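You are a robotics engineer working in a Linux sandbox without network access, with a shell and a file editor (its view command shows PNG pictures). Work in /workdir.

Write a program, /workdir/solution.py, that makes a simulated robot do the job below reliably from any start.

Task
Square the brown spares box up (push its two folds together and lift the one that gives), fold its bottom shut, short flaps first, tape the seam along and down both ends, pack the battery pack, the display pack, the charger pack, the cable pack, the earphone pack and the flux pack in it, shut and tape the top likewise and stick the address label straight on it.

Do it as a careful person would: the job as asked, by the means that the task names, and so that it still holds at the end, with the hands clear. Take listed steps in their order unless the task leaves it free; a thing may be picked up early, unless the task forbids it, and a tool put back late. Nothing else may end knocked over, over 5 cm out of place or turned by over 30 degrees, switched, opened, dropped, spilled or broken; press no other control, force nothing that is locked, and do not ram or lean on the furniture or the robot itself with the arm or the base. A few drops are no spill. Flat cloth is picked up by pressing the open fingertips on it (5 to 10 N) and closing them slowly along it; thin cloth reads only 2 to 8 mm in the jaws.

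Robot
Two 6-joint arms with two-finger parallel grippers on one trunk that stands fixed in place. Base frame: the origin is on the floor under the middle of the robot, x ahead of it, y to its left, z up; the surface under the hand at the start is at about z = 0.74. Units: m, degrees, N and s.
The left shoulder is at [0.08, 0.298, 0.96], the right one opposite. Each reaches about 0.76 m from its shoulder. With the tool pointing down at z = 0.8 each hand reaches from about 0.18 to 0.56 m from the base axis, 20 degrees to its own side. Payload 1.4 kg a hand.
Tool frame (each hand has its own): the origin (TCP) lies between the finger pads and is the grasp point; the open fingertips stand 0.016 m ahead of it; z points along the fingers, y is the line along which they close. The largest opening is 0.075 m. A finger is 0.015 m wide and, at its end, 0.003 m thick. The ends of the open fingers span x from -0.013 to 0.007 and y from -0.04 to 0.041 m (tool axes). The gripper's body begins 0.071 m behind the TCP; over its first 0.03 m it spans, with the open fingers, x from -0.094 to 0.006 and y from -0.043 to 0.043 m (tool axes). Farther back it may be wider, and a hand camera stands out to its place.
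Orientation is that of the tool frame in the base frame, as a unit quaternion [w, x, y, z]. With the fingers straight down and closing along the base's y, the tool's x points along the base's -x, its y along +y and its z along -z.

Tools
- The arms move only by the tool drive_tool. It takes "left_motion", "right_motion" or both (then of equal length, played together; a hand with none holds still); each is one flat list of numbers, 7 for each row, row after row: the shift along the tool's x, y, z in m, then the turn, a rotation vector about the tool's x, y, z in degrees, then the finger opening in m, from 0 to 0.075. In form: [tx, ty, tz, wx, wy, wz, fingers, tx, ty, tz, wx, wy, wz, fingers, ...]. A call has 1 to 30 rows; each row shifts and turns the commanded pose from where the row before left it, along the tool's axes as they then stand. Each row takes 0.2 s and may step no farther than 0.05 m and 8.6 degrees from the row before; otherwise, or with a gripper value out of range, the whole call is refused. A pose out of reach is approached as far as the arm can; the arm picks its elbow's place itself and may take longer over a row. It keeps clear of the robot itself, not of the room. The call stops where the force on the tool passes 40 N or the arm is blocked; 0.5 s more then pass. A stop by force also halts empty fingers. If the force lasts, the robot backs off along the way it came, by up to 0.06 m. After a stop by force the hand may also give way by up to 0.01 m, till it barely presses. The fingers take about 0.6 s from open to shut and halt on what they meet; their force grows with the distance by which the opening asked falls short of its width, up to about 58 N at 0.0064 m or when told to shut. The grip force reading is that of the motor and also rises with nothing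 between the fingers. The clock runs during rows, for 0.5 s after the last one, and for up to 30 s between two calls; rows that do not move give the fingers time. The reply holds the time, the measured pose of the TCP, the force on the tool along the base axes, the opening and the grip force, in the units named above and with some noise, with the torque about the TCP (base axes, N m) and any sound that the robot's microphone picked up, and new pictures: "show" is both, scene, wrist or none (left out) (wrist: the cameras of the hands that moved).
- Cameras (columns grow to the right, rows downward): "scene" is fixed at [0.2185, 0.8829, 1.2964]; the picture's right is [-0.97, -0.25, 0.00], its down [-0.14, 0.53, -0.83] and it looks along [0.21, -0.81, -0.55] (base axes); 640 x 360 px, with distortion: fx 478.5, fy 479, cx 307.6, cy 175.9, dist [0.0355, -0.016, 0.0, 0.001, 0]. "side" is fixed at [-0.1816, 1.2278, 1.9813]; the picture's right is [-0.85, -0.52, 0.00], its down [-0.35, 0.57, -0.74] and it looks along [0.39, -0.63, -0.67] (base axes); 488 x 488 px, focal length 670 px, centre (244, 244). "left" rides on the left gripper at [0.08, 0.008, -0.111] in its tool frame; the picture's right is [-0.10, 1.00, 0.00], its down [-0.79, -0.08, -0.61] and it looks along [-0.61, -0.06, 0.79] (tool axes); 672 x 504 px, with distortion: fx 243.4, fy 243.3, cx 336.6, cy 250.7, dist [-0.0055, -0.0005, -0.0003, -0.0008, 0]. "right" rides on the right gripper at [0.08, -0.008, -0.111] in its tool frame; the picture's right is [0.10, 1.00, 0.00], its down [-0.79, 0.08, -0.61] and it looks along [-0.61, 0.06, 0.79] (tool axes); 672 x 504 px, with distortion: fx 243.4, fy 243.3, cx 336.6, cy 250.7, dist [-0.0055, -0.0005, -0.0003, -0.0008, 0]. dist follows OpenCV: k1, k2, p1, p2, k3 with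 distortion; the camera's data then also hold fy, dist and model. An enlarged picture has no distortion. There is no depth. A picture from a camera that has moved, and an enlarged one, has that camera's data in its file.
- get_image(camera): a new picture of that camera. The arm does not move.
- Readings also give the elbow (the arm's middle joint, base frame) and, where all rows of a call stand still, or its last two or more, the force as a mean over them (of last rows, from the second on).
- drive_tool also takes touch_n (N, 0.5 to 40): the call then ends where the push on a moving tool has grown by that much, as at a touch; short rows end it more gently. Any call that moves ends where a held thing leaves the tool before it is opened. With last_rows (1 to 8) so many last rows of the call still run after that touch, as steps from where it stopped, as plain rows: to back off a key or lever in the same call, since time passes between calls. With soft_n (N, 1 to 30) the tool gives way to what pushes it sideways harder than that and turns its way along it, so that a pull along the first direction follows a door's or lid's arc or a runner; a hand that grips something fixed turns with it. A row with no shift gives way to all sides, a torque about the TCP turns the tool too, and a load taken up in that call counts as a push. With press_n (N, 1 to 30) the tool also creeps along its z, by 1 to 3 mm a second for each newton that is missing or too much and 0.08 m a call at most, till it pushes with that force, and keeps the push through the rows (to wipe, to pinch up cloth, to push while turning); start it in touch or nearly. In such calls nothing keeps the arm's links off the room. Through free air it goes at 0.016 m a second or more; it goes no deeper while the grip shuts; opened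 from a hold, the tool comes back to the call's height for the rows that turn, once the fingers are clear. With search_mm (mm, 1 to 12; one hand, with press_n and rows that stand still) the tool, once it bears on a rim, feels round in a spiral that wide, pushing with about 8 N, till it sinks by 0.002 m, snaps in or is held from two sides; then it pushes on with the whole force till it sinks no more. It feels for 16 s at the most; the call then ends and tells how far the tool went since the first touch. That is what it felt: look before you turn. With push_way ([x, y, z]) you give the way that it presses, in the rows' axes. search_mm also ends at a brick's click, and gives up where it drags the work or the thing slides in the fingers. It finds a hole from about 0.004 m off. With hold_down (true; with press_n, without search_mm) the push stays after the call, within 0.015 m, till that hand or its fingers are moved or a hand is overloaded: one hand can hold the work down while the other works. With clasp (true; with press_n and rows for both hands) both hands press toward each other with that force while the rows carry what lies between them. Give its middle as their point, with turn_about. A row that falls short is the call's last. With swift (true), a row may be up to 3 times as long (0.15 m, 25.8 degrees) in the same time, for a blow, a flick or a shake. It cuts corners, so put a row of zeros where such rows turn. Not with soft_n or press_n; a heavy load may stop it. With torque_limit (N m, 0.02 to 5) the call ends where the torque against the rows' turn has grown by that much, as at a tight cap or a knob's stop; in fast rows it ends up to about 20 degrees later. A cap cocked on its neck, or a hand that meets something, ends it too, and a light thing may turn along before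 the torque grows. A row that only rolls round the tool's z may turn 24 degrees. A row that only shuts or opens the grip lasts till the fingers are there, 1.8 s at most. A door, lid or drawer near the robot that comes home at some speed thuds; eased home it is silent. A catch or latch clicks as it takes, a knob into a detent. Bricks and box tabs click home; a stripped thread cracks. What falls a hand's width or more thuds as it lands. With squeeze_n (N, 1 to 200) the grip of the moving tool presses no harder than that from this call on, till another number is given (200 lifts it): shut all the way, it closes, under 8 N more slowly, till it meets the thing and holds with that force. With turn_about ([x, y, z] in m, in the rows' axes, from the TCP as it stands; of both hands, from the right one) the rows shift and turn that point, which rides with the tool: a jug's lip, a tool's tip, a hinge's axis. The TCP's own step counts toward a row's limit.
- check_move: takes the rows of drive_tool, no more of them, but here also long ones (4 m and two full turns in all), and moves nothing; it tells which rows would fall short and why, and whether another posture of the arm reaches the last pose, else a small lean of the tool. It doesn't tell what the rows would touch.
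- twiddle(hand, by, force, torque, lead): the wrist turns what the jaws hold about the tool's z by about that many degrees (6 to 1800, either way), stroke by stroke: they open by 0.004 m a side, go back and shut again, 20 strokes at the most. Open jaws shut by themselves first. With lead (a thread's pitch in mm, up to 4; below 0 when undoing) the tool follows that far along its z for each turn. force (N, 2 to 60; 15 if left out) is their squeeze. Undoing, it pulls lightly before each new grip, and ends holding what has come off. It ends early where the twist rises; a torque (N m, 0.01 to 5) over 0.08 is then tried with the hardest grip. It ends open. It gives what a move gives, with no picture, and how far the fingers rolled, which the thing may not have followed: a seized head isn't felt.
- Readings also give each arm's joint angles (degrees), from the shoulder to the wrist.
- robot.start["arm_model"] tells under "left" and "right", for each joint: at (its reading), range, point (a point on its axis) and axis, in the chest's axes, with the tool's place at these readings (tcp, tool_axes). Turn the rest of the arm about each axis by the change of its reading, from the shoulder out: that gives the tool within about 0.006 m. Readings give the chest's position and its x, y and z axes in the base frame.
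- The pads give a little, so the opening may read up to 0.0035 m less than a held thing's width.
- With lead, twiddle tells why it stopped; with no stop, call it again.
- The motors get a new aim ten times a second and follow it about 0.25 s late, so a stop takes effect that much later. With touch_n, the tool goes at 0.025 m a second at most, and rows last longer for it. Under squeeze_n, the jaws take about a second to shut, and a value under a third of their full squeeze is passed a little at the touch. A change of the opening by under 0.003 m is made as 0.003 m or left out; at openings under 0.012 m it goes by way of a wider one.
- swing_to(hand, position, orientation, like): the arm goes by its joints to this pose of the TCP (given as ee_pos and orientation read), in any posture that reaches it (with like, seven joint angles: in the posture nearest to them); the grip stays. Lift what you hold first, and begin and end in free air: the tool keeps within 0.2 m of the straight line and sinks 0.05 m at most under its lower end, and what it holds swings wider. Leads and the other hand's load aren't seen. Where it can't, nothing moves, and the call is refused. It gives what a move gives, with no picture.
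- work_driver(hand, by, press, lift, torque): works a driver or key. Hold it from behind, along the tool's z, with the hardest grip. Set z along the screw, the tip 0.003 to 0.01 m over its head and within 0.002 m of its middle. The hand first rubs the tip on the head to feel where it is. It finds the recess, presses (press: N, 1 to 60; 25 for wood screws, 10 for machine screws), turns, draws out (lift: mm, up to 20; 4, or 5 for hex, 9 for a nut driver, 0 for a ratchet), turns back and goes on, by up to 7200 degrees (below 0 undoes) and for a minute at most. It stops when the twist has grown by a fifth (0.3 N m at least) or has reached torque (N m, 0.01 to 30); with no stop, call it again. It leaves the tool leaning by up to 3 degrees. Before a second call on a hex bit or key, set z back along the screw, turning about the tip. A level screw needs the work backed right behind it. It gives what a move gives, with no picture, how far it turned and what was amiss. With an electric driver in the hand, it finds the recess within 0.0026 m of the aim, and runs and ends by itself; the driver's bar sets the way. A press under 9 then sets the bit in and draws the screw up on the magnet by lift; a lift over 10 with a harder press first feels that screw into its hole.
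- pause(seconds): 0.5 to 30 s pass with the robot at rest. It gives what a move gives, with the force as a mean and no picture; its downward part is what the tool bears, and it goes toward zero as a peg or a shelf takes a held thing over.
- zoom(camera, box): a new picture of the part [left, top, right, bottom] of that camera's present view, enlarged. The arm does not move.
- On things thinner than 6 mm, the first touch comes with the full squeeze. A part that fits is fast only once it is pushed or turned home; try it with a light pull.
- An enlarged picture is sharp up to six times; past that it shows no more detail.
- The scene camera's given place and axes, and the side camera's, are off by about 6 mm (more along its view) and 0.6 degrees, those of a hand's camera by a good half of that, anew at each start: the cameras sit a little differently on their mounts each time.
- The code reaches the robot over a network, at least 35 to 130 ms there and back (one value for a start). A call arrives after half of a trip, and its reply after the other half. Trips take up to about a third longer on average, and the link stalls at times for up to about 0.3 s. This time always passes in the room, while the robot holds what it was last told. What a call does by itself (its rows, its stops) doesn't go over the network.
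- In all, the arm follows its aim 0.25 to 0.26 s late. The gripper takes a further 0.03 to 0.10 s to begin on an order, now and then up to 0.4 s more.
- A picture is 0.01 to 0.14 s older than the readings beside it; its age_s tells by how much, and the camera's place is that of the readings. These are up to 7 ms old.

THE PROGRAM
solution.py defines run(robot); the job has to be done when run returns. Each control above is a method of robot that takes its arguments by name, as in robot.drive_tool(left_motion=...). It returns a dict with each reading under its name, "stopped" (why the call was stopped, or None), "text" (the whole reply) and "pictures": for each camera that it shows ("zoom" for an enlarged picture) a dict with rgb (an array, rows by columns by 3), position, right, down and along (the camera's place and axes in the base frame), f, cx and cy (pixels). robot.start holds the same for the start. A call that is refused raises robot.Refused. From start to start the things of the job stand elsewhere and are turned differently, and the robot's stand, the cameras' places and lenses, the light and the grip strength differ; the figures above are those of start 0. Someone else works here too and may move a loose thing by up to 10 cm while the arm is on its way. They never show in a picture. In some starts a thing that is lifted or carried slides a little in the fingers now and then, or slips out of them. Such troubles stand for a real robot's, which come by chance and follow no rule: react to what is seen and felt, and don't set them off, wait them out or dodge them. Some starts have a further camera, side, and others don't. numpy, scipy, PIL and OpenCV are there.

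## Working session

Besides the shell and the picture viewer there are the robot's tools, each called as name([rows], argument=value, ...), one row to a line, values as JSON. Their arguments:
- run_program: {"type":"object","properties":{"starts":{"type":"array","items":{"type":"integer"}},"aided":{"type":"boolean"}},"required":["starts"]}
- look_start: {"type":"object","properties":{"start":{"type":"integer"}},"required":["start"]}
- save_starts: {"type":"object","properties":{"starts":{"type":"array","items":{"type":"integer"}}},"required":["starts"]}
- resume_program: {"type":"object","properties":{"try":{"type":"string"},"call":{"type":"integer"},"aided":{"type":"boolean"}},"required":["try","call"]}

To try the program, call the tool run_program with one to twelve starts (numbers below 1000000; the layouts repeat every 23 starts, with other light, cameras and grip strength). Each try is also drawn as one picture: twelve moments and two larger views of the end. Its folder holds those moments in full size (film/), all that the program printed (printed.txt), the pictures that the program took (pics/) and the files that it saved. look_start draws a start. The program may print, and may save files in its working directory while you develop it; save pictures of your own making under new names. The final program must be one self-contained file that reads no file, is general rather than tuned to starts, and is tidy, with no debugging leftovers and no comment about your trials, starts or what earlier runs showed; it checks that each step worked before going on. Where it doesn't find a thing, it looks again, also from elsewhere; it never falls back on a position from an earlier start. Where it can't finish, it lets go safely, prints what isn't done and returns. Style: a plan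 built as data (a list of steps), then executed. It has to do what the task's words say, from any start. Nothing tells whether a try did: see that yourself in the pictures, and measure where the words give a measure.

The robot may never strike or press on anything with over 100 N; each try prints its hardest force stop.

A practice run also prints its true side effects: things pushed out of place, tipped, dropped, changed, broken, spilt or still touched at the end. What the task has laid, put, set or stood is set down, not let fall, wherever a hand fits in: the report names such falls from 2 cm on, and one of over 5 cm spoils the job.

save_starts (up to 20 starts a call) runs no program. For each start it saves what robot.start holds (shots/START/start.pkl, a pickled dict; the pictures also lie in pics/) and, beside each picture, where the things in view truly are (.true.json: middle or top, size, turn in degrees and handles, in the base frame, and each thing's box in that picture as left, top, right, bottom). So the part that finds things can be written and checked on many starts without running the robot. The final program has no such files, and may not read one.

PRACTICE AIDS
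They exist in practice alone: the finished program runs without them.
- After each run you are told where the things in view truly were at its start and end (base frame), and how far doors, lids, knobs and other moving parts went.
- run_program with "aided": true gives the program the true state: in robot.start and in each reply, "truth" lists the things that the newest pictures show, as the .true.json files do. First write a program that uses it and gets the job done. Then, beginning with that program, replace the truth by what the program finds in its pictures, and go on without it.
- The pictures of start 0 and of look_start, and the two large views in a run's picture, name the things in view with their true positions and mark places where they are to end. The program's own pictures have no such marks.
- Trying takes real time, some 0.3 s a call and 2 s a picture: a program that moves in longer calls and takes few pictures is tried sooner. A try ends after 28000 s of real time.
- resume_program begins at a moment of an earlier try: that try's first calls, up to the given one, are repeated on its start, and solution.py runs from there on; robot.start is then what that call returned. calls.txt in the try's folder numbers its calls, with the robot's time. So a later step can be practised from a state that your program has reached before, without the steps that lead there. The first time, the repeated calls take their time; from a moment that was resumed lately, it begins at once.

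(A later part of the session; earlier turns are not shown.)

```bash
cd /workdir && ls && wc -l prog/* exp/* src/* && cat build.py
```

```text
build.py
exp
mk.py
mk.sh
pics
prog
runs
shots
solution.py
src
start0
tmp
   330 prog/a_arm.py
   253 prog/b_see.py
    46 prog/c_job.py
   101 prog/dev.py
     9 prog/z_plan.py
    21 exp/cal.py
    21 exp/e1.py
    55 exp/e10.py
    35 exp/e11.py
    12 exp/e12.py
    27 exp/e13.py
    22 exp/e14.py
    12 exp/e15.py
    14 exp/e16.py
    23 exp/e17.py
    21 exp/e18.py
    22 exp/e19.py
    35 exp/e2.py
    19 exp/e20.py
    14 exp/e21.py
    13 exp/e22.py
     9 exp/e23.py
    34 exp/e24.py
    26 exp/e25.py
    10 exp/e26.py
    15 exp/e27.py
    11 exp/e28.py
    16 exp/e29.py
    29 exp/e3.py
    12 exp/e30.py
    11 exp/e31.py
    13 exp/e32.py
     7 exp/e33.py
     9 exp/e34.py
    11 exp/e35.py
    15 exp/e36.py
    16 exp/e4.py
    20 exp/e5.py
    25 exp/e6.py
    18 exp/e7.py
    13 exp/e8.py
    21 exp/e9.py
   153 exp/h.py
   100 src/base0.py
   126 src/ctl0.py
    50 src/kin.py
    77 src/see0.py
  1952 total
#!/usr/bin/env python3
"""build.py [-r RUN START STEP] [-l LAST] [extra.py]"""
import sys,glob
a=sys.argv[1:]; res=None; last=999; extra=''
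while a:
    if a[0]=='-r':
        d=f'runs/{int(a[1]):03d}_start{a[2]}'; k,n,res=[l.split() for l in open(d+'/state.txt') if l.split()[0]==a[3]][-1]; print('try',d[5:],'call',n); a=a[4:]
    elif a[0]=='-l': last=int(a[1]); a=a[2:]
    else: extra+=open(a[0]).read(); a=a[1:]
src=''.join(open(f).read() for f in sorted(glob.glob('prog/?_*.py')))
open('solution.py','w').write(src+extra+f'\nRESUME={res!r}\nLAST={last}\n'+open('prog/dev.py').read())
compile(open('solution.py').read(),'solution.py','exec')
```

```bash
cd /workdir && cat prog/a_arm.py
```

```text
"""Sets up the brown spares box, packs it, tapes it shut and labels it.

The job is the list PLAN at the end of this file. All places are measured with the two hand
cameras, by fitting the outlines of known shapes. Units are metres, degrees and newtons.
"""
from collections import namedtuple

import cv2
import numpy as np
from scipy.spatial.transform import Rotation

# ---------------------------------------------------------------- geometry

X, Y, Z = np.eye(3)
FLAT = X + Y
TABLE = 0.74


class Trouble(Exception):
    """A step did not work."""


def vec(*numbers):
    return np.array(numbers, float)


def norm(v):
    return float(np.linalg.norm(v))


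def unit(v):
    return np.asarray(v, float) / norm(v)


def cross(a, b):
    return vec(a[1] * b[2] - a[2] * b[1], a[2] * b[0] - a[0] * b[2], a[0] * b[1] - a[1] * b[0])


def sin(angle):
    return np.sin(np.radians(angle))


def cos(angle):
    return np.cos(np.radians(angle))


def atan(y, x):
    return np.degrees(np.arctan2(y, x))


def wrap(angle, period=360):
    return (angle + period / 2) % period - period / 2


def heading(yaw):
    return vec(cos(yaw), sin(yaw), 0)


def yaw_of(v):
    return atan(v[1], v[0])


def level(point, z):
    return vec(point[0], point[1], z)


def rotation(turn):
    turn = np.radians(turn)
    return cv2.Rodrigues(turn)[0] if turn.ndim == 1 else Rotation.from_rotvec(turn).as_matrix()


def turn_of(matrix):
    return np.degrees(Rotation.from_matrix(matrix).as_rotvec())


def frame(z, x):
    """The orientation with this z axis whose x axis is nearest to x."""
    z = unit(z)
    x = unit(x - z * (x @ z))
    return np.column_stack([x, cross(z, x), z])


# ---------------------------------------------------------------- the arms

LOW = vec(-148, -88, 2, -88, 2, -118)
HIGH = vec(173, 118, 175, 88, 178, 118)
REST = vec(0, 0, 90, 0, 90, 0)
LINKS = np.array([(0.02, 0, 0), (0, 0, 0.264), (0.245, 0, 0.06), (0.074, 0, 0), (0, 0, 0), (0.1663, 0, -0.044)])
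FRICTION = vec(0.24, 0.95, 0.76, 1.06, 1.0, 0.71)
STIFFNESS = np.radians(vec(80, 80, 80, 10, 10, 10))
TIP = vec(0, 0, 0.016)
OPEN = 0.075
HULL = np.array([TIP, (0.105, 0, -0.11), (-0.094, 0.045, -0.06), (-0.094, -0.045, -0.06), (0, 0.06, -0.06), (0, -0.06, -0.06)])
CLEAR = 0.955

Goal = namedtuple('Goal', 'place axes opening force point', defaults=(None, None, TIP))
Goal.__doc__ = 'Where a point of the tool is to be, with the tool axes, the opening and the force that it exerts.'


class Arm:
    """One arm: its kinematics, its calibration and what it was last told."""

    def __init__(self, name, side):
        self.name, self.side = name, side
        self.shoulder = vec(0.06, 0.3 * side, 0.96)
        self.errors = np.zeros(12)
        self.doubt = np.diag(vec(1, 1, 1, 2.5, 2.5, 3, 0.4, 0.4, 0.4, 0.003, 0.003, 0.004))
        self.reading = self.sent = self.wanted = None
        self.opening = self.width = OPEN
        self.load = None

    def chain(self, angles):
        """The joints' places and axes, the TCP and the tool axes."""
        s = -self.side
        place, axes, points, lines = self.shoulder, np.eye(3), [], []
        for axis, angle, link in zip((s * Z, Y, Y, Y, -s * Z, s * X), (angles - REST).T, LINKS):
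            points.append(place)
            lines.append(axes @ axis)
            axes = axes @ rotation(np.multiply.outer(angle, axis))
            place = place + axes @ link
        return points, lines, place, axes @ np.column_stack([-Z, Y, X])

    def forward(self, angles, point=TIP):
        place, axes = self.chain(angles)[2:]
        return place + axes @ point, axes

    def inverse(self, place, axes, point=TIP):
        """Joint angles, and the least margin to a limit (below zero: out of reach)."""
        s = -self.side
        wrist = place - axes @ (point + vec(0.044, 0, 0.1663)) - self.shoulder
        out = unit(wrist * FLAT)
        across, z = cross(Z, out), axes[:, 2]
        pitch, yaw = atan(-z[2], z @ out), np.degrees(np.arcsin(np.clip(z @ across, -1, 1)))
        r, h = wrist @ out - 0.02 - 0.074 * cos(pitch), wrist[2] + 0.074 * sin(pitch)
        upper, fore = 0.264, np.hypot(0.245, 0.06)
        spare = upper + fore - 0.002 - np.hypot(r, h)
        span = np.clip(np.hypot(r, h), 0.03, upper + fore - 0.002)
        lift = 90 - atan(h, r) - np.degrees(np.arccos((upper ** 2 + span ** 2 - fore ** 2) / (2 * upper * span)))
        elbow = 180 + atan(0.06, 0.245) - np.degrees(np.arccos((upper ** 2 + fore ** 2 - span ** 2) / (2 * upper * fore)))
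        up = cross(out * cos(pitch) - Z * sin(pitch), across)
        roll = atan(-axes[:, 0] @ cross(z, up), -axes[:, 0] @ up)
        angles = vec(s * yaw_of(out), lift, elbow, wrap(pitch - lift - elbow + 90), 90 - s * yaw, s * roll)
        read = angles - self.errors[:6]
        return angles, min((read - LOW).min(), (HIGH - read).min(), spare * 1000)

    def solve(self, goal):
        return self.inverse(goal.place, goal.axes, goal.point)[0]

    def margin(self, goal):
        return self.inverse(goal.place, goal.axes, goal.point)[1]

    def lean(self, place, z, x, margin=8):
        """Tool axes near z and x, leant forward as far as the arm needs it to reach the place."""
        out = unit((place - self.shoulder) * FLAT)
        choices = [frame(unit(z) + k * out, x) for k in np.arange(0, 1.0, 0.04)]
        return max(choices, key=lambda axes: min(self.inverse(place, axes)[1], margin))

    def jacobian(self, angles, point):
        points, lines, place, axes = self.chain(angles)
        return np.cross(lines, place + axes @ point - points)

    def force_for(self, shift, point=TIP):
        """The force that would move this point of the tool by that much against the soft joints."""
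        lever = self.jacobian(self.wanted, point)
        return np.linalg.solve(np.radians(lever.T / STIFFNESS @ lever), shift)

    @property
    def angles(self):
        return self.reading + self.errors[:6]

    @property
    def axes(self):
        return self.forward(self.angles)[1]

    def at(self, point=TIP):
        return self.forward(self.angles, point)[0]

    def goal(self, point=TIP):
        return Goal(*self.forward(self.wanted, point), self.opening, None, point)

    def hull(self, angles):
        place, axes = self.chain(angles)[2:]
        return place[..., None, :] + HULL @ np.swapaxes(axes, -1, -2)


class Body:
    """Both arms, driven in joint angles with allowance for friction, load and the wanted force."""

    def __init__(self, robot):
        self.robot = robot
        self.left, self.right = self.arms = Arm('left', 1), Arm('right', -1)
        self.reply = None
        self.take(robot.start)
        self.settle()

    def take(self, reply):
        self.reply = reply
        for arm in self.arms:
            w, *xyz = reply[arm.name + '_orientation']
            posed = arm.inverse(vec(*reply[arm.name + '_ee_pos']), Rotation.from_quat(xyz + [w]).as_matrix(), 0 * TIP)[0]
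            joints = np.delete(vec(*reply[arm.name + '_joint angles']), 2)
            arm.reading = joints + np.clip(posed - joints, -0.3, 0.3) / 2
            arm.width = reply[arm.name + '_grip_width']

    def settle(self):
        """After a stop the robot's command is the measured pose."""
        for arm in self.arms:
            arm.sent, arm.wanted = arm.reading, arm.angles

    def call(self, control, **arguments):
        reply = getattr(self.robot, control)(**arguments)
        if 'left_ee_pos' in reply:
            self.take(reply)
        return reply

    def heard(self, sound):
        return any(line.startswith('heard') and sound in line for line in self.reply['text'].split('\n'))

    def pause(self, seconds):
        self.call('pause', seconds=seconds)

    def anchor(self, arm):
        """Sends the command once as a pose, so that the rows that follow count from a known one."""
        place, axes = arm.forward(arm.sent, 0 * TIP)
        *xyz, w = Rotation.from_matrix(axes).as_quat().tolist()
        try:
            self.call('swing_to', hand=arm.name, position=place.tolist(), orientation=[w] + xyz,
                      like=np.insert(arm.sent, 2, 0).tolist())
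        except self.robot.Refused:
            pass

    def send(self, plans, **options):
        """Plays lists of (motor angles, opening), one for each arm. False if the robot stopped."""
        rows, stops = {arm: [] for arm in plans}, {arm: [arm.sent] for arm in plans}
        for stage in zip(*plans.values()):
            parts = 1
            for arm, (angles, _) in zip(plans, stage):
                (p, a), (q, b) = arm.chain(stops[arm][-1])[2:], arm.chain(angles)[2:]
                parts = max(parts, int(norm(q - p) / 0.043) + 1, int(norm(turn_of(a.T @ b)) / 7.6) + 1)
            for arm, (angles, opening) in zip(plans, stage):
                for step in np.linspace(stops[arm][-1], angles, parts + 1)[1:]:
                    (p, a), (q, b) = arm.chain(stops[arm][-1])[2:], arm.chain(step)[2:]
                    rows[arm].append([*(a.T @ (q - p)), *turn_of(a.T @ b), opening])
                    stops[arm].append(step)
        count = len(next(iter(rows.values())))
        for first in range(0, count, 30):
            last = min(first + 30, count)
            for arm in plans:
                options[arm.name + '_motion'] = np.ravel(rows[arm][first:last]).tolist()
                arm.sent, arm.opening = stops[arm][last], rows[arm][last - 1][6]
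            if self.call('drive_tool', **options)['stopped']:
                self.settle()
                return False
        return True

    def drive(self, paths):
        """Plays lists of (true joint angles, goal or None), one for each arm."""
        plans = {}
        for arm, path in paths.items():
            at, lead, opening, plans[arm] = arm.angles, np.zeros(6), arm.opening, []
            for angles, goal in path:
                moving = np.abs(angles - at) > 0.08
                lead, at = np.where(moving, FRICTION * np.sign(angles - at), lead), np.where(moving, angles, at)
                motors = angles + lead - arm.errors[:6]
                if arm.load:
                    motors += arm.jacobian(angles, arm.load[1]) @ (arm.load[0] * Z) / STIFFNESS
                if goal and goal.force is not None:
                    motors += arm.jacobian(angles, goal.point) @ goal.force / STIFFNESS
                if goal and goal.opening is not None:
                    opening = float(np.clip(goal.opening, 0, OPEN))
                plans[arm].append((np.clip(motors, LOW + 0.3, HIGH - 0.3), opening))
            arm.wanted = path[-1][0]
        return self.send(plans)

    def play(self, paths):
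        """Plays lists of goals, one row for each goal."""
        return self.drive({arm: [(arm.solve(goal), goal) for goal in path] for arm, path in paths.items()})

    def move(self, goals, step=0.03, rows=1):
        """Goes straight to the goals."""
        starts = {arm: arm.goal(goal.point) for arm, goal in goals.items()}
        turns = {arm: turn_of(starts[arm].axes.T @ goal.axes) for arm, goal in goals.items()}
        for arm, goal in goals.items():
            rows = max(rows, int(norm(goal.place - starts[arm].place) / step) + 1, int(norm(turns[arm]) / 7) + 1)
        return self.play({arm: [goal._replace(place=starts[arm].place * (1 - k) + goal.place * k,
                                              axes=starts[arm].axes @ rotation(turns[arm] * k))
                                for k in np.linspace(0, 1, rows + 1)[1:]] for arm, goal in goals.items()})

    def swing(self, targets, floor=CLEAR):
        """Goes by the joints to these angles, keeping the hands above the floor between the ends."""
        rows = max(int(np.abs(angles - arm.wanted).max() / 6) + 2 for arm, angles in targets.items())
        paths = {}
        for arm, angles in targets.items():
            least = min(floor, arm.hull(angles)[:, 2].min(), arm.hull(arm.wanted)[:, 2].min()) - 0.002
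            path = np.linspace(arm.wanted, angles, rows + 1)[1:]
            for row in path:
                while arm.hull(row)[:, 2].min() < least and row[1] > -60:
                    row[1] -= 0.5
            paths[arm] = [(row, None) for row in path] + [(angles, None)]
        return self.drive(paths)

    def rise(self, *arms, height=CLEAR + 0.01):
        """Lifts the hands straight up, out of everything on the table."""
        paths = {}
        for arm in arms:
            place, axes = arm.forward(arm.wanted)
            if arm.hull(arm.wanted)[:, 2].min() < height - 0.012:
                places = np.linspace(place, level(place, max(height, place[2] + 0.01)), 8)[1:]
                paths[arm] = [Goal(p, arm.lean(p, axes[:, 2], axes[:, 0], 2)) for p in places]
        return not paths or self.play(paths)

    def hover(self, goals, height=CLEAR + 0.01):
        """Brings the hands over their goals, clear of everything on the table."""
        self.rise(*goals, height=height)
        targets = {}
        for arm, goal in goals.items():
            over = level(goal.place + goal.axes @ (TIP - goal.point), max(height, goal.place[2]))
            targets[arm] = arm.inverse(over, arm.lean(over, goal.axes[:, 2], goal.axes[:, 0]))[0]
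            if goal.opening is not None:
                arm.opening = goal.opening
        return self.swing(targets, height - 0.01)

    def grip(self, arm, opening, **options):
        return self.send({arm: [(arm.sent, float(np.clip(opening, 0, OPEN)))] * 2}, **options)

    def trim(self, *arms):
        """Feeds the remaining joint errors back."""
        return self.send({arm: [(arm.sent + np.clip(arm.wanted - arm.angles, -1, 1), arm.opening)] * 2 for arm in arms})
```

```bash
cd /workdir && cat prog/b_see.py prog/c_job.py prog/z_plan.py prog/dev.py
```

```text
# ---------------------------------------------------------------- pictures

COLUMNS, ROWS = 672, 504
LENS = vec(0.08, 0.008, -0.111)
JITTER = vec(0.3, 0.3, 0.3, 0.0012, 0.0012, 0.0012)
Fit = namedtuple('Fit', 'values spread share count shifts')


def hidden(pixels, opening):
    """Whether these pixels of a hand camera may be covered by its own gripper."""
    k = opening / OPEN
    half = np.interp(pixels[..., 1], (194, 195, 320, 365, 430, ROWS), (-1, 10 + 68 * k, 100 + 90 * k, 110 + 85 * k, 160, 100))
    return np.abs(pixels[..., 0] - 340) < half


def sample(image, pixels):
    pixels = pixels.astype(np.float32)
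    return cv2.remap(image, pixels[..., 0], pixels[..., 1], cv2.INTER_LINEAR)


def ramp(value, zero, one):
    return np.clip((value - zero) / (one - zero), 0, 1)


class View:
    """A picture of a hand camera, with its colours balanced on the grey gripper."""

    def __init__(self, arm, picture):
        self.arm, self.reading = arm, arm.reading
        self.lens = picture['f'], picture.get('fy', picture['f']), picture['cx'], picture['cy'], *picture.get('dist', [0] * 4)[:4]
        place, axes = arm.chain(arm.reading)[2:]
        self.mount = axes.T @ (picture['position'] - place), axes.T @ np.column_stack([picture[k] for k in ('right', 'down', 'along')])
        rgb = np.array(picture['rgb'], np.float32)
        grey = np.mean(rgb[440:500, 300:400].reshape(-1, 3) + 1, 0)
        self.rgb = rgb * (grey[1] / grey)
        logs = np.log(cv2.GaussianBlur(self.rgb, (0, 0), 0.8) + 4)
        self.red, self.yellow, self.light = logs[..., 0] - logs[..., 1], logs[..., 1] - logs[..., 2], logs.max(2)
        self.clear = (~hidden(np.stack(np.meshgrid(range(COLUMNS), range(ROWS)), -1), arm.width)).astype(np.float32)
        self.shift = np.zeros(6)
        self.place = self.axes = self.basis = None
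        self.locate()

    def locate(self):
        """Sets the camera's pose from the arm's calibration, and how that pose depends on it."""
        errors = self.arm.errors
        points, lines, place, axes = self.arm.chain(self.reading + errors[:6])
        self.place = place + axes @ (self.mount[0] + errors[9:])
        self.axes = axes @ rotation(errors[6:9]) @ self.mount[1]
        self.basis = np.block([[np.transpose(lines), axes, 0 * axes], [np.radians(np.cross(lines, self.place - points)).T, 0 * axes, axes]])

    def project(self, points, shift=None):
        shift = self.shift if shift is None else shift
        d = (points - self.place - shift[3:]) @ (rotation(shift[:3]) @ self.axes)
        fx, fy, cx, cy, k1, k2, p1, p2 = self.lens
        x, y = (d[..., k] / np.maximum(d[..., 2], 0.01) for k in (0, 1))
        r = np.minimum(x * x + y * y, 4)
        k = 1 + k1 * r + k2 * r * r
        return np.stack([cx + fx * (x * k + 2 * p1 * x * y + p2 * (r + 2 * x * x)),
                         cy + fy * (y * k + p1 * (r + 2 * y * y) + 2 * p2 * x * y)], -1)

    def outline(self, pixels, spacing):
        """Points on the outline of projected convex solids, each a mix of two corners, and their normals."""
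        mask = np.zeros((2 * ROWS, 2 * COLUMNS), np.uint8)
        found, first = [np.zeros((0, 5))], 0
        for corners in pixels:
            hull = cv2.convexHull(corners.astype(np.float32), returnPoints=False)[:, 0]
            cv2.fillConvexPoly(mask, np.round(np.clip(corners[hull], -3000, 3000) * 16).astype(np.int32), 1, shift=3)
            for i, j in zip(hull, np.roll(hull, -1)):
                side = corners[j] - corners[i]
                count = round(min(norm(side), 900) / spacing)
                found += [[(first + i, first + j, (k + 0.5) / count, side[1] / norm(side), -side[0] / norm(side))] for k in range(count)]
            first += len(corners)
        found = np.concatenate(found)
        if len(found):
            at, normals = mix(np.concatenate(pixels), found), found[:, 3:]
            filled = [sample(mask, 2 * (at + k * normals)[None])[0] > 0 for k in (-3, 1.2, 5)]
            framed = (at > 6).all(1) & (at < (COLUMNS - 7, ROWS - 7)).all(1)
            found = found[filled[0] & ~filled[1] & ~filled[2] & framed & (sample(self.clear, at[None])[0] > 0.99)]
        return found

    def seek(self, member, at, normals, reach):
        """How far along each normal a thing's colour ends, and how sure that is."""
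        steps = np.arange(-reach - 4, reach + 4.1, 0.5)
        pixels, side = at[:, None] + steps[:, None] * normals[:, None], normals[:, None, ::-1] * (1.3, -1.3)
        inside, rgb = (sum(sample(image, pixels + k * side) for k in (-1, 0, 1)) / 3 for image in (member, self.rgb))
        band, clear = cv2.blur(inside, (6, 1)), sample(self.clear, pixels)
        score = np.roll(band, 5, 1) * (1 - np.roll(band, -5, 1)) * np.roll(clear, -6, 1) * np.roll(clear, 6, 1)
        score = (score * np.exp(-0.25 * (steps / reach) ** 2))[:, 8:-8]
        slope, index = np.sum((np.roll(rgb, 1, 1) - np.roll(rgb, -1, 1)) ** 2, 2), np.arange(len(steps))
        peak = (slope * (np.abs(index - 8 - score.argmax(1)[:, None]) <= 4)).argmax(1)
        slope = slope * (np.abs(index - peak[:, None]) <= 2) + 1e-6
        return slope @ steps / slope.sum(1), score.max(1)

    def spread_out(self, image, points):
        """The image's values at a grid of points in the room, and whether each is in view."""
        pixels = self.project(points)
        return sample(image, pixels), sample(self.clear, pixels) > 0.99


def mix(corners, found):
    return corners[found[:, 0].astype(int)] * (1 - found[:, 2:3]) + corners[found[:, 1].astype(int)] * found[:, 2:3]


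def align(views, model, guess, spread, colour, reaches=(22, 14, 8, 5, 3, 3), learn=False, spacing=7):
    """Fits the values of a model made of convex solids to the outline of its colour in the views.

    The cameras may shift within the doubt of the arms' calibration; with learn, that is updated.
    """
    guess, spread, n = vec(*guess), vec(*spread), len(guess)
    arms = list(dict.fromkeys(view.arm for view in views))
    size = n + 12 * len(arms) + 6 * len(views)
    maps = np.zeros((len(views), n + 6, size))
    for k, view in enumerate(views):
        a, b = n + 12 * arms.index(view.arm), n + 12 * len(arms) + 6 * k
        maps[k, :n, :n], maps[k, n:, a:a + 12], maps[k, n:, b:b + 6] = np.diag(spread), view.basis @ view.arm.doubt, np.diag(JITTER)
    members, state, nudges = [colour(view) for view in views], np.zeros(size), np.concatenate([spread, JITTER]) * 1e-3
    for reach in reaches:
        values = guess + spread * state[:n]
        solids = model(*values)
        corners = [np.concatenate(solids)] + [np.concatenate(model(*(values + d))) for d in np.diag(nudges[:n])]
        slopes, misses, sure = [np.zeros((0, size))], [[]], [[]]
        for view, member, own in zip(views, members, maps):
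            shift = own[n:] @ state
            pixels = [view.project(c, shift) for c in corners] + [view.project(corners[0], shift + d) for d in np.diag(nudges[n:])]
            found = view.outline(np.split(pixels[0], np.cumsum([len(s) for s in solids])[:-1]), spacing)
            if len(found):
                offset, score = view.seek(member, mix(pixels[0], found), found[:, 3:], reach)
                slope = np.array([(mix(p - pixels[0], found) * found[:, 3:]).sum(1) for p in pixels[1:]]).T / nudges
                slopes, misses, sure = slopes + [slope @ own], misses + [-offset], sure + [score]
        slopes, misses, sure = np.concatenate(slopes), np.concatenate(misses), np.concatenate(sure) > 0.35
        change = np.zeros(size)
        for k in range(8):
            weights = sure / (1 + ((misses + slopes @ change) / max(reach * 0.8 ** k / 2, 0.8)) ** 2) ** 2 / (2 + reach ** 2 / 4)
            normal = slopes.T @ (slopes * weights[:, None]) + np.eye(size)
            change = -np.linalg.solve(normal, slopes.T @ (weights * misses) + state)
        state = state + change
    good, left = sure & (np.abs(misses + slopes @ change) < 1.6), np.linalg.inv(normal)
    if learn:
        for k, arm in enumerate(arms):
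            part = slice(n + 12 * k, n + 12 * k + 12)
            arm.errors, arm.doubt = arm.errors + arm.doubt @ state[part], arm.doubt @ np.linalg.cholesky(left[part, part])
        for view, shift in zip(views, state[n + 12 * len(arms):].reshape(-1, 6) * JITTER):
            view.shift = shift
            view.locate()
    return Fit(guess + spread * state[:n], spread * np.sqrt(np.diag(left)[:n]), good.sum() / max(len(good), 1), good.sum(), maps[:, n:] @ state)


class Viewpoints:
    """A stock of postures of one arm, above the table and on its own side, to look from."""

    def __init__(self, arm):
        angles = np.random.default_rng(0).uniform((-25, -25, 45, 0, 40, -110), (50, 65, 150, 82, 140, 110), (70000, 6))
        hull, (places, axes) = arm.hull(angles), arm.forward(angles, LENS * (1, arm.side, 1))
        low, high = (hull * (1, arm.side, 1)).min(1), hull.max(1)
        safe = (low > (0.17, 0.03, CLEAR)).all(1) & (low[:, 2] < 1.17) & (high[:, 0] < 0.54) & (axes[:, 2, 2] < -0.6)
        mount = np.column_stack([(-0.1 * arm.side, 1, 0), (-0.79, -0.08 * arm.side, -0.61), (-0.61, -0.06 * arm.side, 0.79)])
        self.arm, self.angles, self.places, self.axes = arm, angles[safe], places[safe], axes[safe] @ mount

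    def missed(self, points):
        """For each posture, the share of the points that its camera would not see."""
        d = np.einsum('nmi,nij->nmj', points[None] - self.places[:, None], self.axes)
        pixels = (336, 251) + 243 * d[..., :2] / np.maximum(d[..., 2:], 0.01)
        framed = (pixels > 25).all(2) & (pixels < (COLUMNS - 25, ROWS - 25)).all(2)
        return 1 - (framed & ~hidden(pixels + (0, 18), self.arm.opening + 0.012)).mean(1)

    def best(self, points, stand=None, avoid=()):
        """A near posture that shows the points, from about this stand and unlike the ones to avoid."""
        cost = 20 * self.missed(points) + np.abs(self.angles - self.arm.wanted).max(1) / 150
        cost += 4 * np.linalg.norm(self.places - points.mean(0), axis=1)
        if stand is not None:
            cost += 8 * np.linalg.norm(self.places - stand, axis=1)
        for angles in avoid:
            cost += 4 * np.exp(-np.sum(((self.angles - angles) / (15, 25, 30, 25, 30, 70)) ** 2, 1) / 2)
        return self.angles[cost.argmin()]


# ---------------------------------------------------------------- shapes and colours

LENGTH, WIDTH, HALF, FLAP, CARD = 0.22, 0.15, 0.048, 0.076, 0.004
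CUBE = np.array([(i, j, k) for i in (0, 1) for j in (0, 1) for k in (0, 1)], float)


def block(corner, a, b, c):
    return corner + CUBE @ np.array([a, b, c])


def tube(shear, flaps):
    """Walls and flaps: x along the length, z toward the end with the first four of the eight flaps."""
    x, y = X * LENGTH / 2, heading(shear) * WIDTH / 2
    corners, solids = [-x - y, x - y, x + y, y - x], []
    for k in range(4):
        p, q = corners[k], corners[(k + 1) % 4]
        along = unit(q - p)
        out, half, slot = cross(along, Z), HALF - CARD * (k % 2), 0.001 + 0.003 * (k % 2)
        solids.append(block(p - half * Z, q - p, out * CARD, 2 * half * Z))
        for end, fold in ((Z, flaps[k]), (-Z, flaps[4 + k])):
            face = out * cos(fold) + end * sin(fold)
            solids.append(block(p + slot * along + half * end + (out - face) * CARD / 2, q - p - 2 * slot * along,
                                face * CARD, (end * cos(fold) - out * sin(fold)) * FLAP))
    return np.array(solids)


def lying_tube(x, y, yaw, shear):
    u = heading(yaw)
    return tube(shear, [0] * 8) @ np.array([u, Z, cross(u, Z)]) + vec(x, y, TABLE + CARD + WIDTH / 2 * sin(shear))


def brown(view):
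    tint = view.red + view.yellow
    return ramp(tint, 0.27, 0.42) * ramp(view.red, 0.06, 0.13) * ramp(tint, 1.25, 1.05)


def cream(view):
    return ramp(view.yellow, 0.05, 0.09) * ramp(view.yellow, 0.34, 0.26) * ramp(np.abs(view.red - 0.04), 0.12, 0.08) * ramp(view.light, 4.4, 4.7)


CELL = 0.004
GRID = np.stack(np.meshgrid(np.arange(0.1, 0.9, CELL), np.arange(-0.7, 0.75, CELL), 0.0, indexing='ij'), -1)[:, :, 0]


def plan_view(views, colour, z):
    """The mean of a colour over the views on a level plane, and by how many views each cell is seen."""
    total = seen = 0
    for view in views:
        values, visible = view.spread_out(colour(view), GRID + z * Z)
        visible &= np.linalg.norm(GRID + z * Z - view.place, axis=2) < 2.6 * (view.place[2] - z)
        total, seen = total + values * visible, seen + visible
    return total / np.maximum(seen, 1), seen


def cells(points):
    """Places as the columns and rows of a plan view."""
    return np.round((np.asarray(points)[..., :2] - GRID[0, 0, :2])[..., ::-1] / CELL).astype(np.int32)


def find_rectangle(image, length, width, yaws):
    """The middle and yaw of the rectangle of that size that stands out most in a plan view, and its score."""
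    offsets = np.arange(-1, 1.001, CELL / (np.hypot(length, width) / 2 + 0.02)) * (np.hypot(length, width) / 2 + 0.02)
    x, y = np.meshgrid(offsets, offsets, indexing='ij')
    best = (-1,)
    for yaw in yaws:
        outside = np.maximum(np.abs(x * cos(yaw) + y * sin(yaw)) - length / 2, np.abs(y * cos(yaw) - x * sin(yaw)) - width / 2)
        inner, rim = outside < 0, (outside > 0) & (outside < 0.016)
        score = cv2.filter2D(image.astype(np.float32), -1, inner / inner.sum() - 0.5 * rim / rim.sum(), borderType=cv2.BORDER_CONSTANT)
        cell = np.unravel_index(score.argmax(), score.shape)
        best = max(best, (score[cell], *GRID[cell][:2], yaw))
    return best[1:], best[0]


def patch(x0, x1, y0, y1, z=TABLE):
    return np.array([(x, y, z) for x in np.linspace(x0, x1, 4) for y in np.linspace(y0, y1, 4)])


# ---------------------------------------------------------------- the job


class Job:
    """What is known about the things on the table, and the ways to look at them."""

    def __init__(self, robot):
        self.body = Body(robot)
        self.left, self.right = self.arms = self.body.arms
        self.stock = {arm: Viewpoints(arm) for arm in self.arms}
        self.survey = []
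        self.box = None

    def picture(self, arm):
        return View(arm, self.body.call('get_image', camera=arm.name)['pictures'][arm.name])

    def look(self, targets, avoid=()):
        """Takes each hand to where it sees its points, and a picture there."""
        self.body.rise(*targets)
        self.body.swing({arm: self.stock[arm].best(points, avoid=[view.reading for view in avoid if view.arm is arm])
                         for arm, points in targets.items()})
        return [self.picture(arm) for arm in targets]


def calibrate(job):
    """Finds the flat box, and from many views of it the errors of the joints and camera mounts."""
    for arm in job.arms:
        job.body.anchor(arm)
        arm.opening = 0
    views = []
    for _ in range(2):
        views += job.look({arm: patch(0.22, 0.64, -0.26, 0.28) for arm in job.arms}, views)
    (x, y, yaw), score = find_rectangle(plan_view(views, brown, TABLE + 0.008)[0], 0.37, 0.246, range(-150, 30, 4))
    fit = align(views, lying_tube, (x, y, yaw, 2), (0.02, 0.02, 5, 0.01), brown, (30, 22, 14, 8, 5, 3, 3))
    log('rough', x, y, yaw, score, fit[:4])
    corners = lying_tube(*fit.values).reshape(-1, 3)
    corners = corners[cv2.convexHull(corners[:, :2].astype(np.float32), returnPoints=False)[:, 0]]
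    for _ in range(8):
        views += job.look({arm: corners for arm in job.arms}, views)
    fit = align(views, lying_tube, fit.values, (0.02, 0.02, 5, 0.01), brown, (30, 22, 14, 8, 5, 3, 3), learn=True)
    log('fine', fit[:4], [arm.errors for arm in job.arms])
    for _ in range(3):
        views += job.look({job.left: patch(0.22, 0.7, 0.05, 0.58), job.right: patch(0.28, 0.72, -0.52, -0.05)}, views[20:])
    job.survey, job.box = views, fit.values


PLAN = [
    ('find the box', calibrate),
]


def run(robot):
    job = Job(robot)
    for name, step, *arguments in PLAN:
        step(job, *arguments)


# ======== development only
import pickle, json, base64, zlib, traceback, time
np.set_printoptions(suppress=True, precision=4, linewidth=220)
DEV = dict(n=0, T={}, job=None)
def fmt(a):
    if isinstance(a, (float, np.floating)): return f'{a:.4g}'
    if isinstance(a, (tuple, list)): return '(' + ' '.join(map(fmt, a)) + ')'
    if isinstance(a, np.ndarray): return '[' + ' '.join(fmt(x) for x in a) + ']'
    return str(a)
def log(*a):
    with open('log.txt', 'a') as f: f.write(f"[{DEV['n']}] " + ' '.join(map(fmt, a)) + '\n')
def note(r):
    for t in r.get('truth') or []: DEV['T'][t['name'].replace('brown spares ', '')] = dict(t, n=DEV['n'])
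def state(fresh=4):
    T = {k: v for k, v in DEV['T'].items() if v['n'] > DEV['n'] - fresh}; t = T.get('box', {})
    N = {k.replace('back', 'kack'): v['now'] for k, v in T.items() if 'now' in v}
    th = [v if 'kack' not in k else round(180 - v, 1) for k, v in N.items() if 'wall' in k]
    c = ''
    if t and t['tilt'] > 80:
        o = [vec(*T[k]['centre']) for k in ('box left wall', 'box back wall', 'box right wall') if k in T]; f = vec(*t['centre']); v = cross(Z, heading(t['yaw']))
        if o and th: s = np.sign((o[0] - f) @ v); c = f + 0.077 * v * s + 0.075 * cos(th[0]) * heading(t['yaw'])
    return f"T: c={fmt(c)} front={t.get('centre')} yaw={t.get('yaw')} tilt={t.get('tilt')} th={th[:1]} " + ' '.join(f"{''.join(w[0] for w in k.split()[1:3]).upper()}={v:.0f}" for k, v in sorted(N.items()) if 'flap' in k and abs(v) > 2)
def peek(tag='', cams=('scene', 'side')):
    if not DEV['T']: return
    b = DEV['job'].body
    for c in cams:
        if c in DEV['cams']: b.call('get_image', camera=c)
    log(tag, state(len(cams)))
def rep(tag, *arms):
    for a in arms or DEV['job'].arms:
        log(tag, a.name[0], 'tip', a.at().round(3), 'e', ((a.at() - a.goal().place) * 1000).round(), 'F', DEV['job'].body.reply[a.name + '_force'], 'g', a.width)
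def zoom(p, half=0.15, cam='scene'):
    P = DEV['cams'].get(cam)
    if P is None: return
    hh, w = (360, 640) if cam == 'scene' else (488, 488)
    d = np.array(p) - P['position']; z = d @ P['along']; u = P['cx'] + P['f'] * (d @ P['right']) / z; v = P['cy'] + P['f'] * (d @ P['down']) / z
    a = min(max(P['f'] * half / z, w / 12), w / 2 - 1); b = a * hh / w; u = np.clip(u, a, w - a); v = np.clip(v, b, hh - b)
    DEV['job'].body.call('zoom', camera=cam, box=[int(u - a), int(v - b), int(u + a), int(v + b)])
_call = Body.call
def call(self, control, **a):
    DEV['n'] += 1; r = _call(self, control, **a); note(r)
    if control != 'zoom':
        ex = [l for l in r['text'].split('\n') if not l.startswith(('left', 'right', 'chest', 'clock', 'taken', 'stops so far', 'heard: rip'))]
        if ex: log('TEXT', ex)
    for c, P in (r.get('pictures') or {}).items():
        P = dict(P, cam=a.get('camera', c), zoom=control == 'zoom', n=DEV['n'], truth=r.get('truth'), arms={m.name: {k: v for k, v in m.__dict__.items()} for m in self.arms})
        P['jpg'] = cv2.imencode('.png', P.pop('rgb'), [cv2.IMWRITE_PNG_COMPRESSION, 1])[1]
        with open('shots.pkl', 'ab') as f: pickle.dump(P, f)
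    return r
Body.call = call
_play = Body.play
def play(self, paths):
    for arm, path in paths.items():
        m = [arm.margin(g) for g in path]
        if min(m) < -0.5: log('REACH', arm.name, traceback.extract_stack()[-3].name, traceback.extract_stack()[-2].name, int(np.argmin(m)), len(m), round(min(m)), arm.solve(path[int(np.argmin(m))]).round())
    return _play(self, paths)
Body.play = play
def plain(x):
    if isinstance(x, Arm): return ('ARM', x.name)
    if isinstance(x, tuple) and hasattr(x, '_fields'): return ('NT', type(x).__name__, [plain(y) for y in x])
    if isinstance(x, dict): return {k: plain(v) for k, v in x.items()}
    if isinstance(x, list): return [plain(v) for v in x]
    if hasattr(x, '__dict__') and type(x).__name__ in globals(): return ('OBJ', type(x).__name__, plain(x.__dict__))
    return x
def rich(x, job):
    if isinstance(x, tuple) and x and isinstance(x[0], str):
        if x[0] == 'ARM': return getattr(job, x[1])
        if x[0] == 'NT': return globals()[x[1]](*[rich(y, job) for y in x[2]])
        if x[0] == 'OBJ': o = object.__new__(globals()[x[1]]); o.__dict__.update(rich(x[2], job)); return o
    if isinstance(x, dict): return {k: rich(v, job) for k, v in x.items()}
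    if isinstance(x, list): return [rich(v, job) for v in x]
    return x
def checkpoint(job, k):
    S = dict(k=k, n=DEV['n'], T=DEV['T'], cams=DEV['cams'], arms=[a.__dict__ for a in job.arms], reply={k: v for k, v in job.body.reply.items() if k not in ('pictures', 'truth', 'arm_model')},
             job=plain({k: v for k, v in job.__dict__.items() if k not in ('body', 'left', 'right', 'arms', 'stock', 'survey')}))
    with open('state.txt', 'a') as f: f.write(f"{k} {DEV['n']} {base64.b64encode(zlib.compress(pickle.dumps(S))).decode()}\n")
_Job = Job.__init__
def init(job, robot):
    S = RESUME and pickle.loads(zlib.decompress(base64.b64decode(RESUME)))
    if S: robot.start.update(S['reply'])
    _Job(job, robot); DEV['job'] = job; DEV['first'] = 0
    if S:
        for a, d in zip(job.arms, S['arms']): a.__dict__.update(d)
        job.__dict__.update(rich(S['job'], job)); DEV.update(n=S['n'], T=S['T'], cams=S['cams'], first=S['k'])
    else:
        DEV['cams'] = {c: {k: v for k, v in P.items() if k != 'rgb'} for c, P in robot.start['pictures'].items() if c in ('scene', 'side')}; note(robot.start)
Job.__init__ = init
def watched(k, name, step):
    def go(job, *a):
        if k < DEV['first'] or k >= LAST: return
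        checkpoint(job, k); log(f'==== {k} {name}  clock', job.body.reply['clock']); t = time.process_time()
        try: out = step(job, *a)
        except Trouble as e: log('TROUBLE', e); peek(); raise
        except Exception: log(traceback.format_exc()); raise
        log('done', state(), 'cpu', time.process_time() - t)
        if k + 1 == min(LAST, len(PLAN)): checkpoint(job, k + 1)
        return out
    return go
PLAN[:] = [(s[0], watched(k, s[0], s[1]), *s[2:]) for k, s in enumerate(PLAN)]
```

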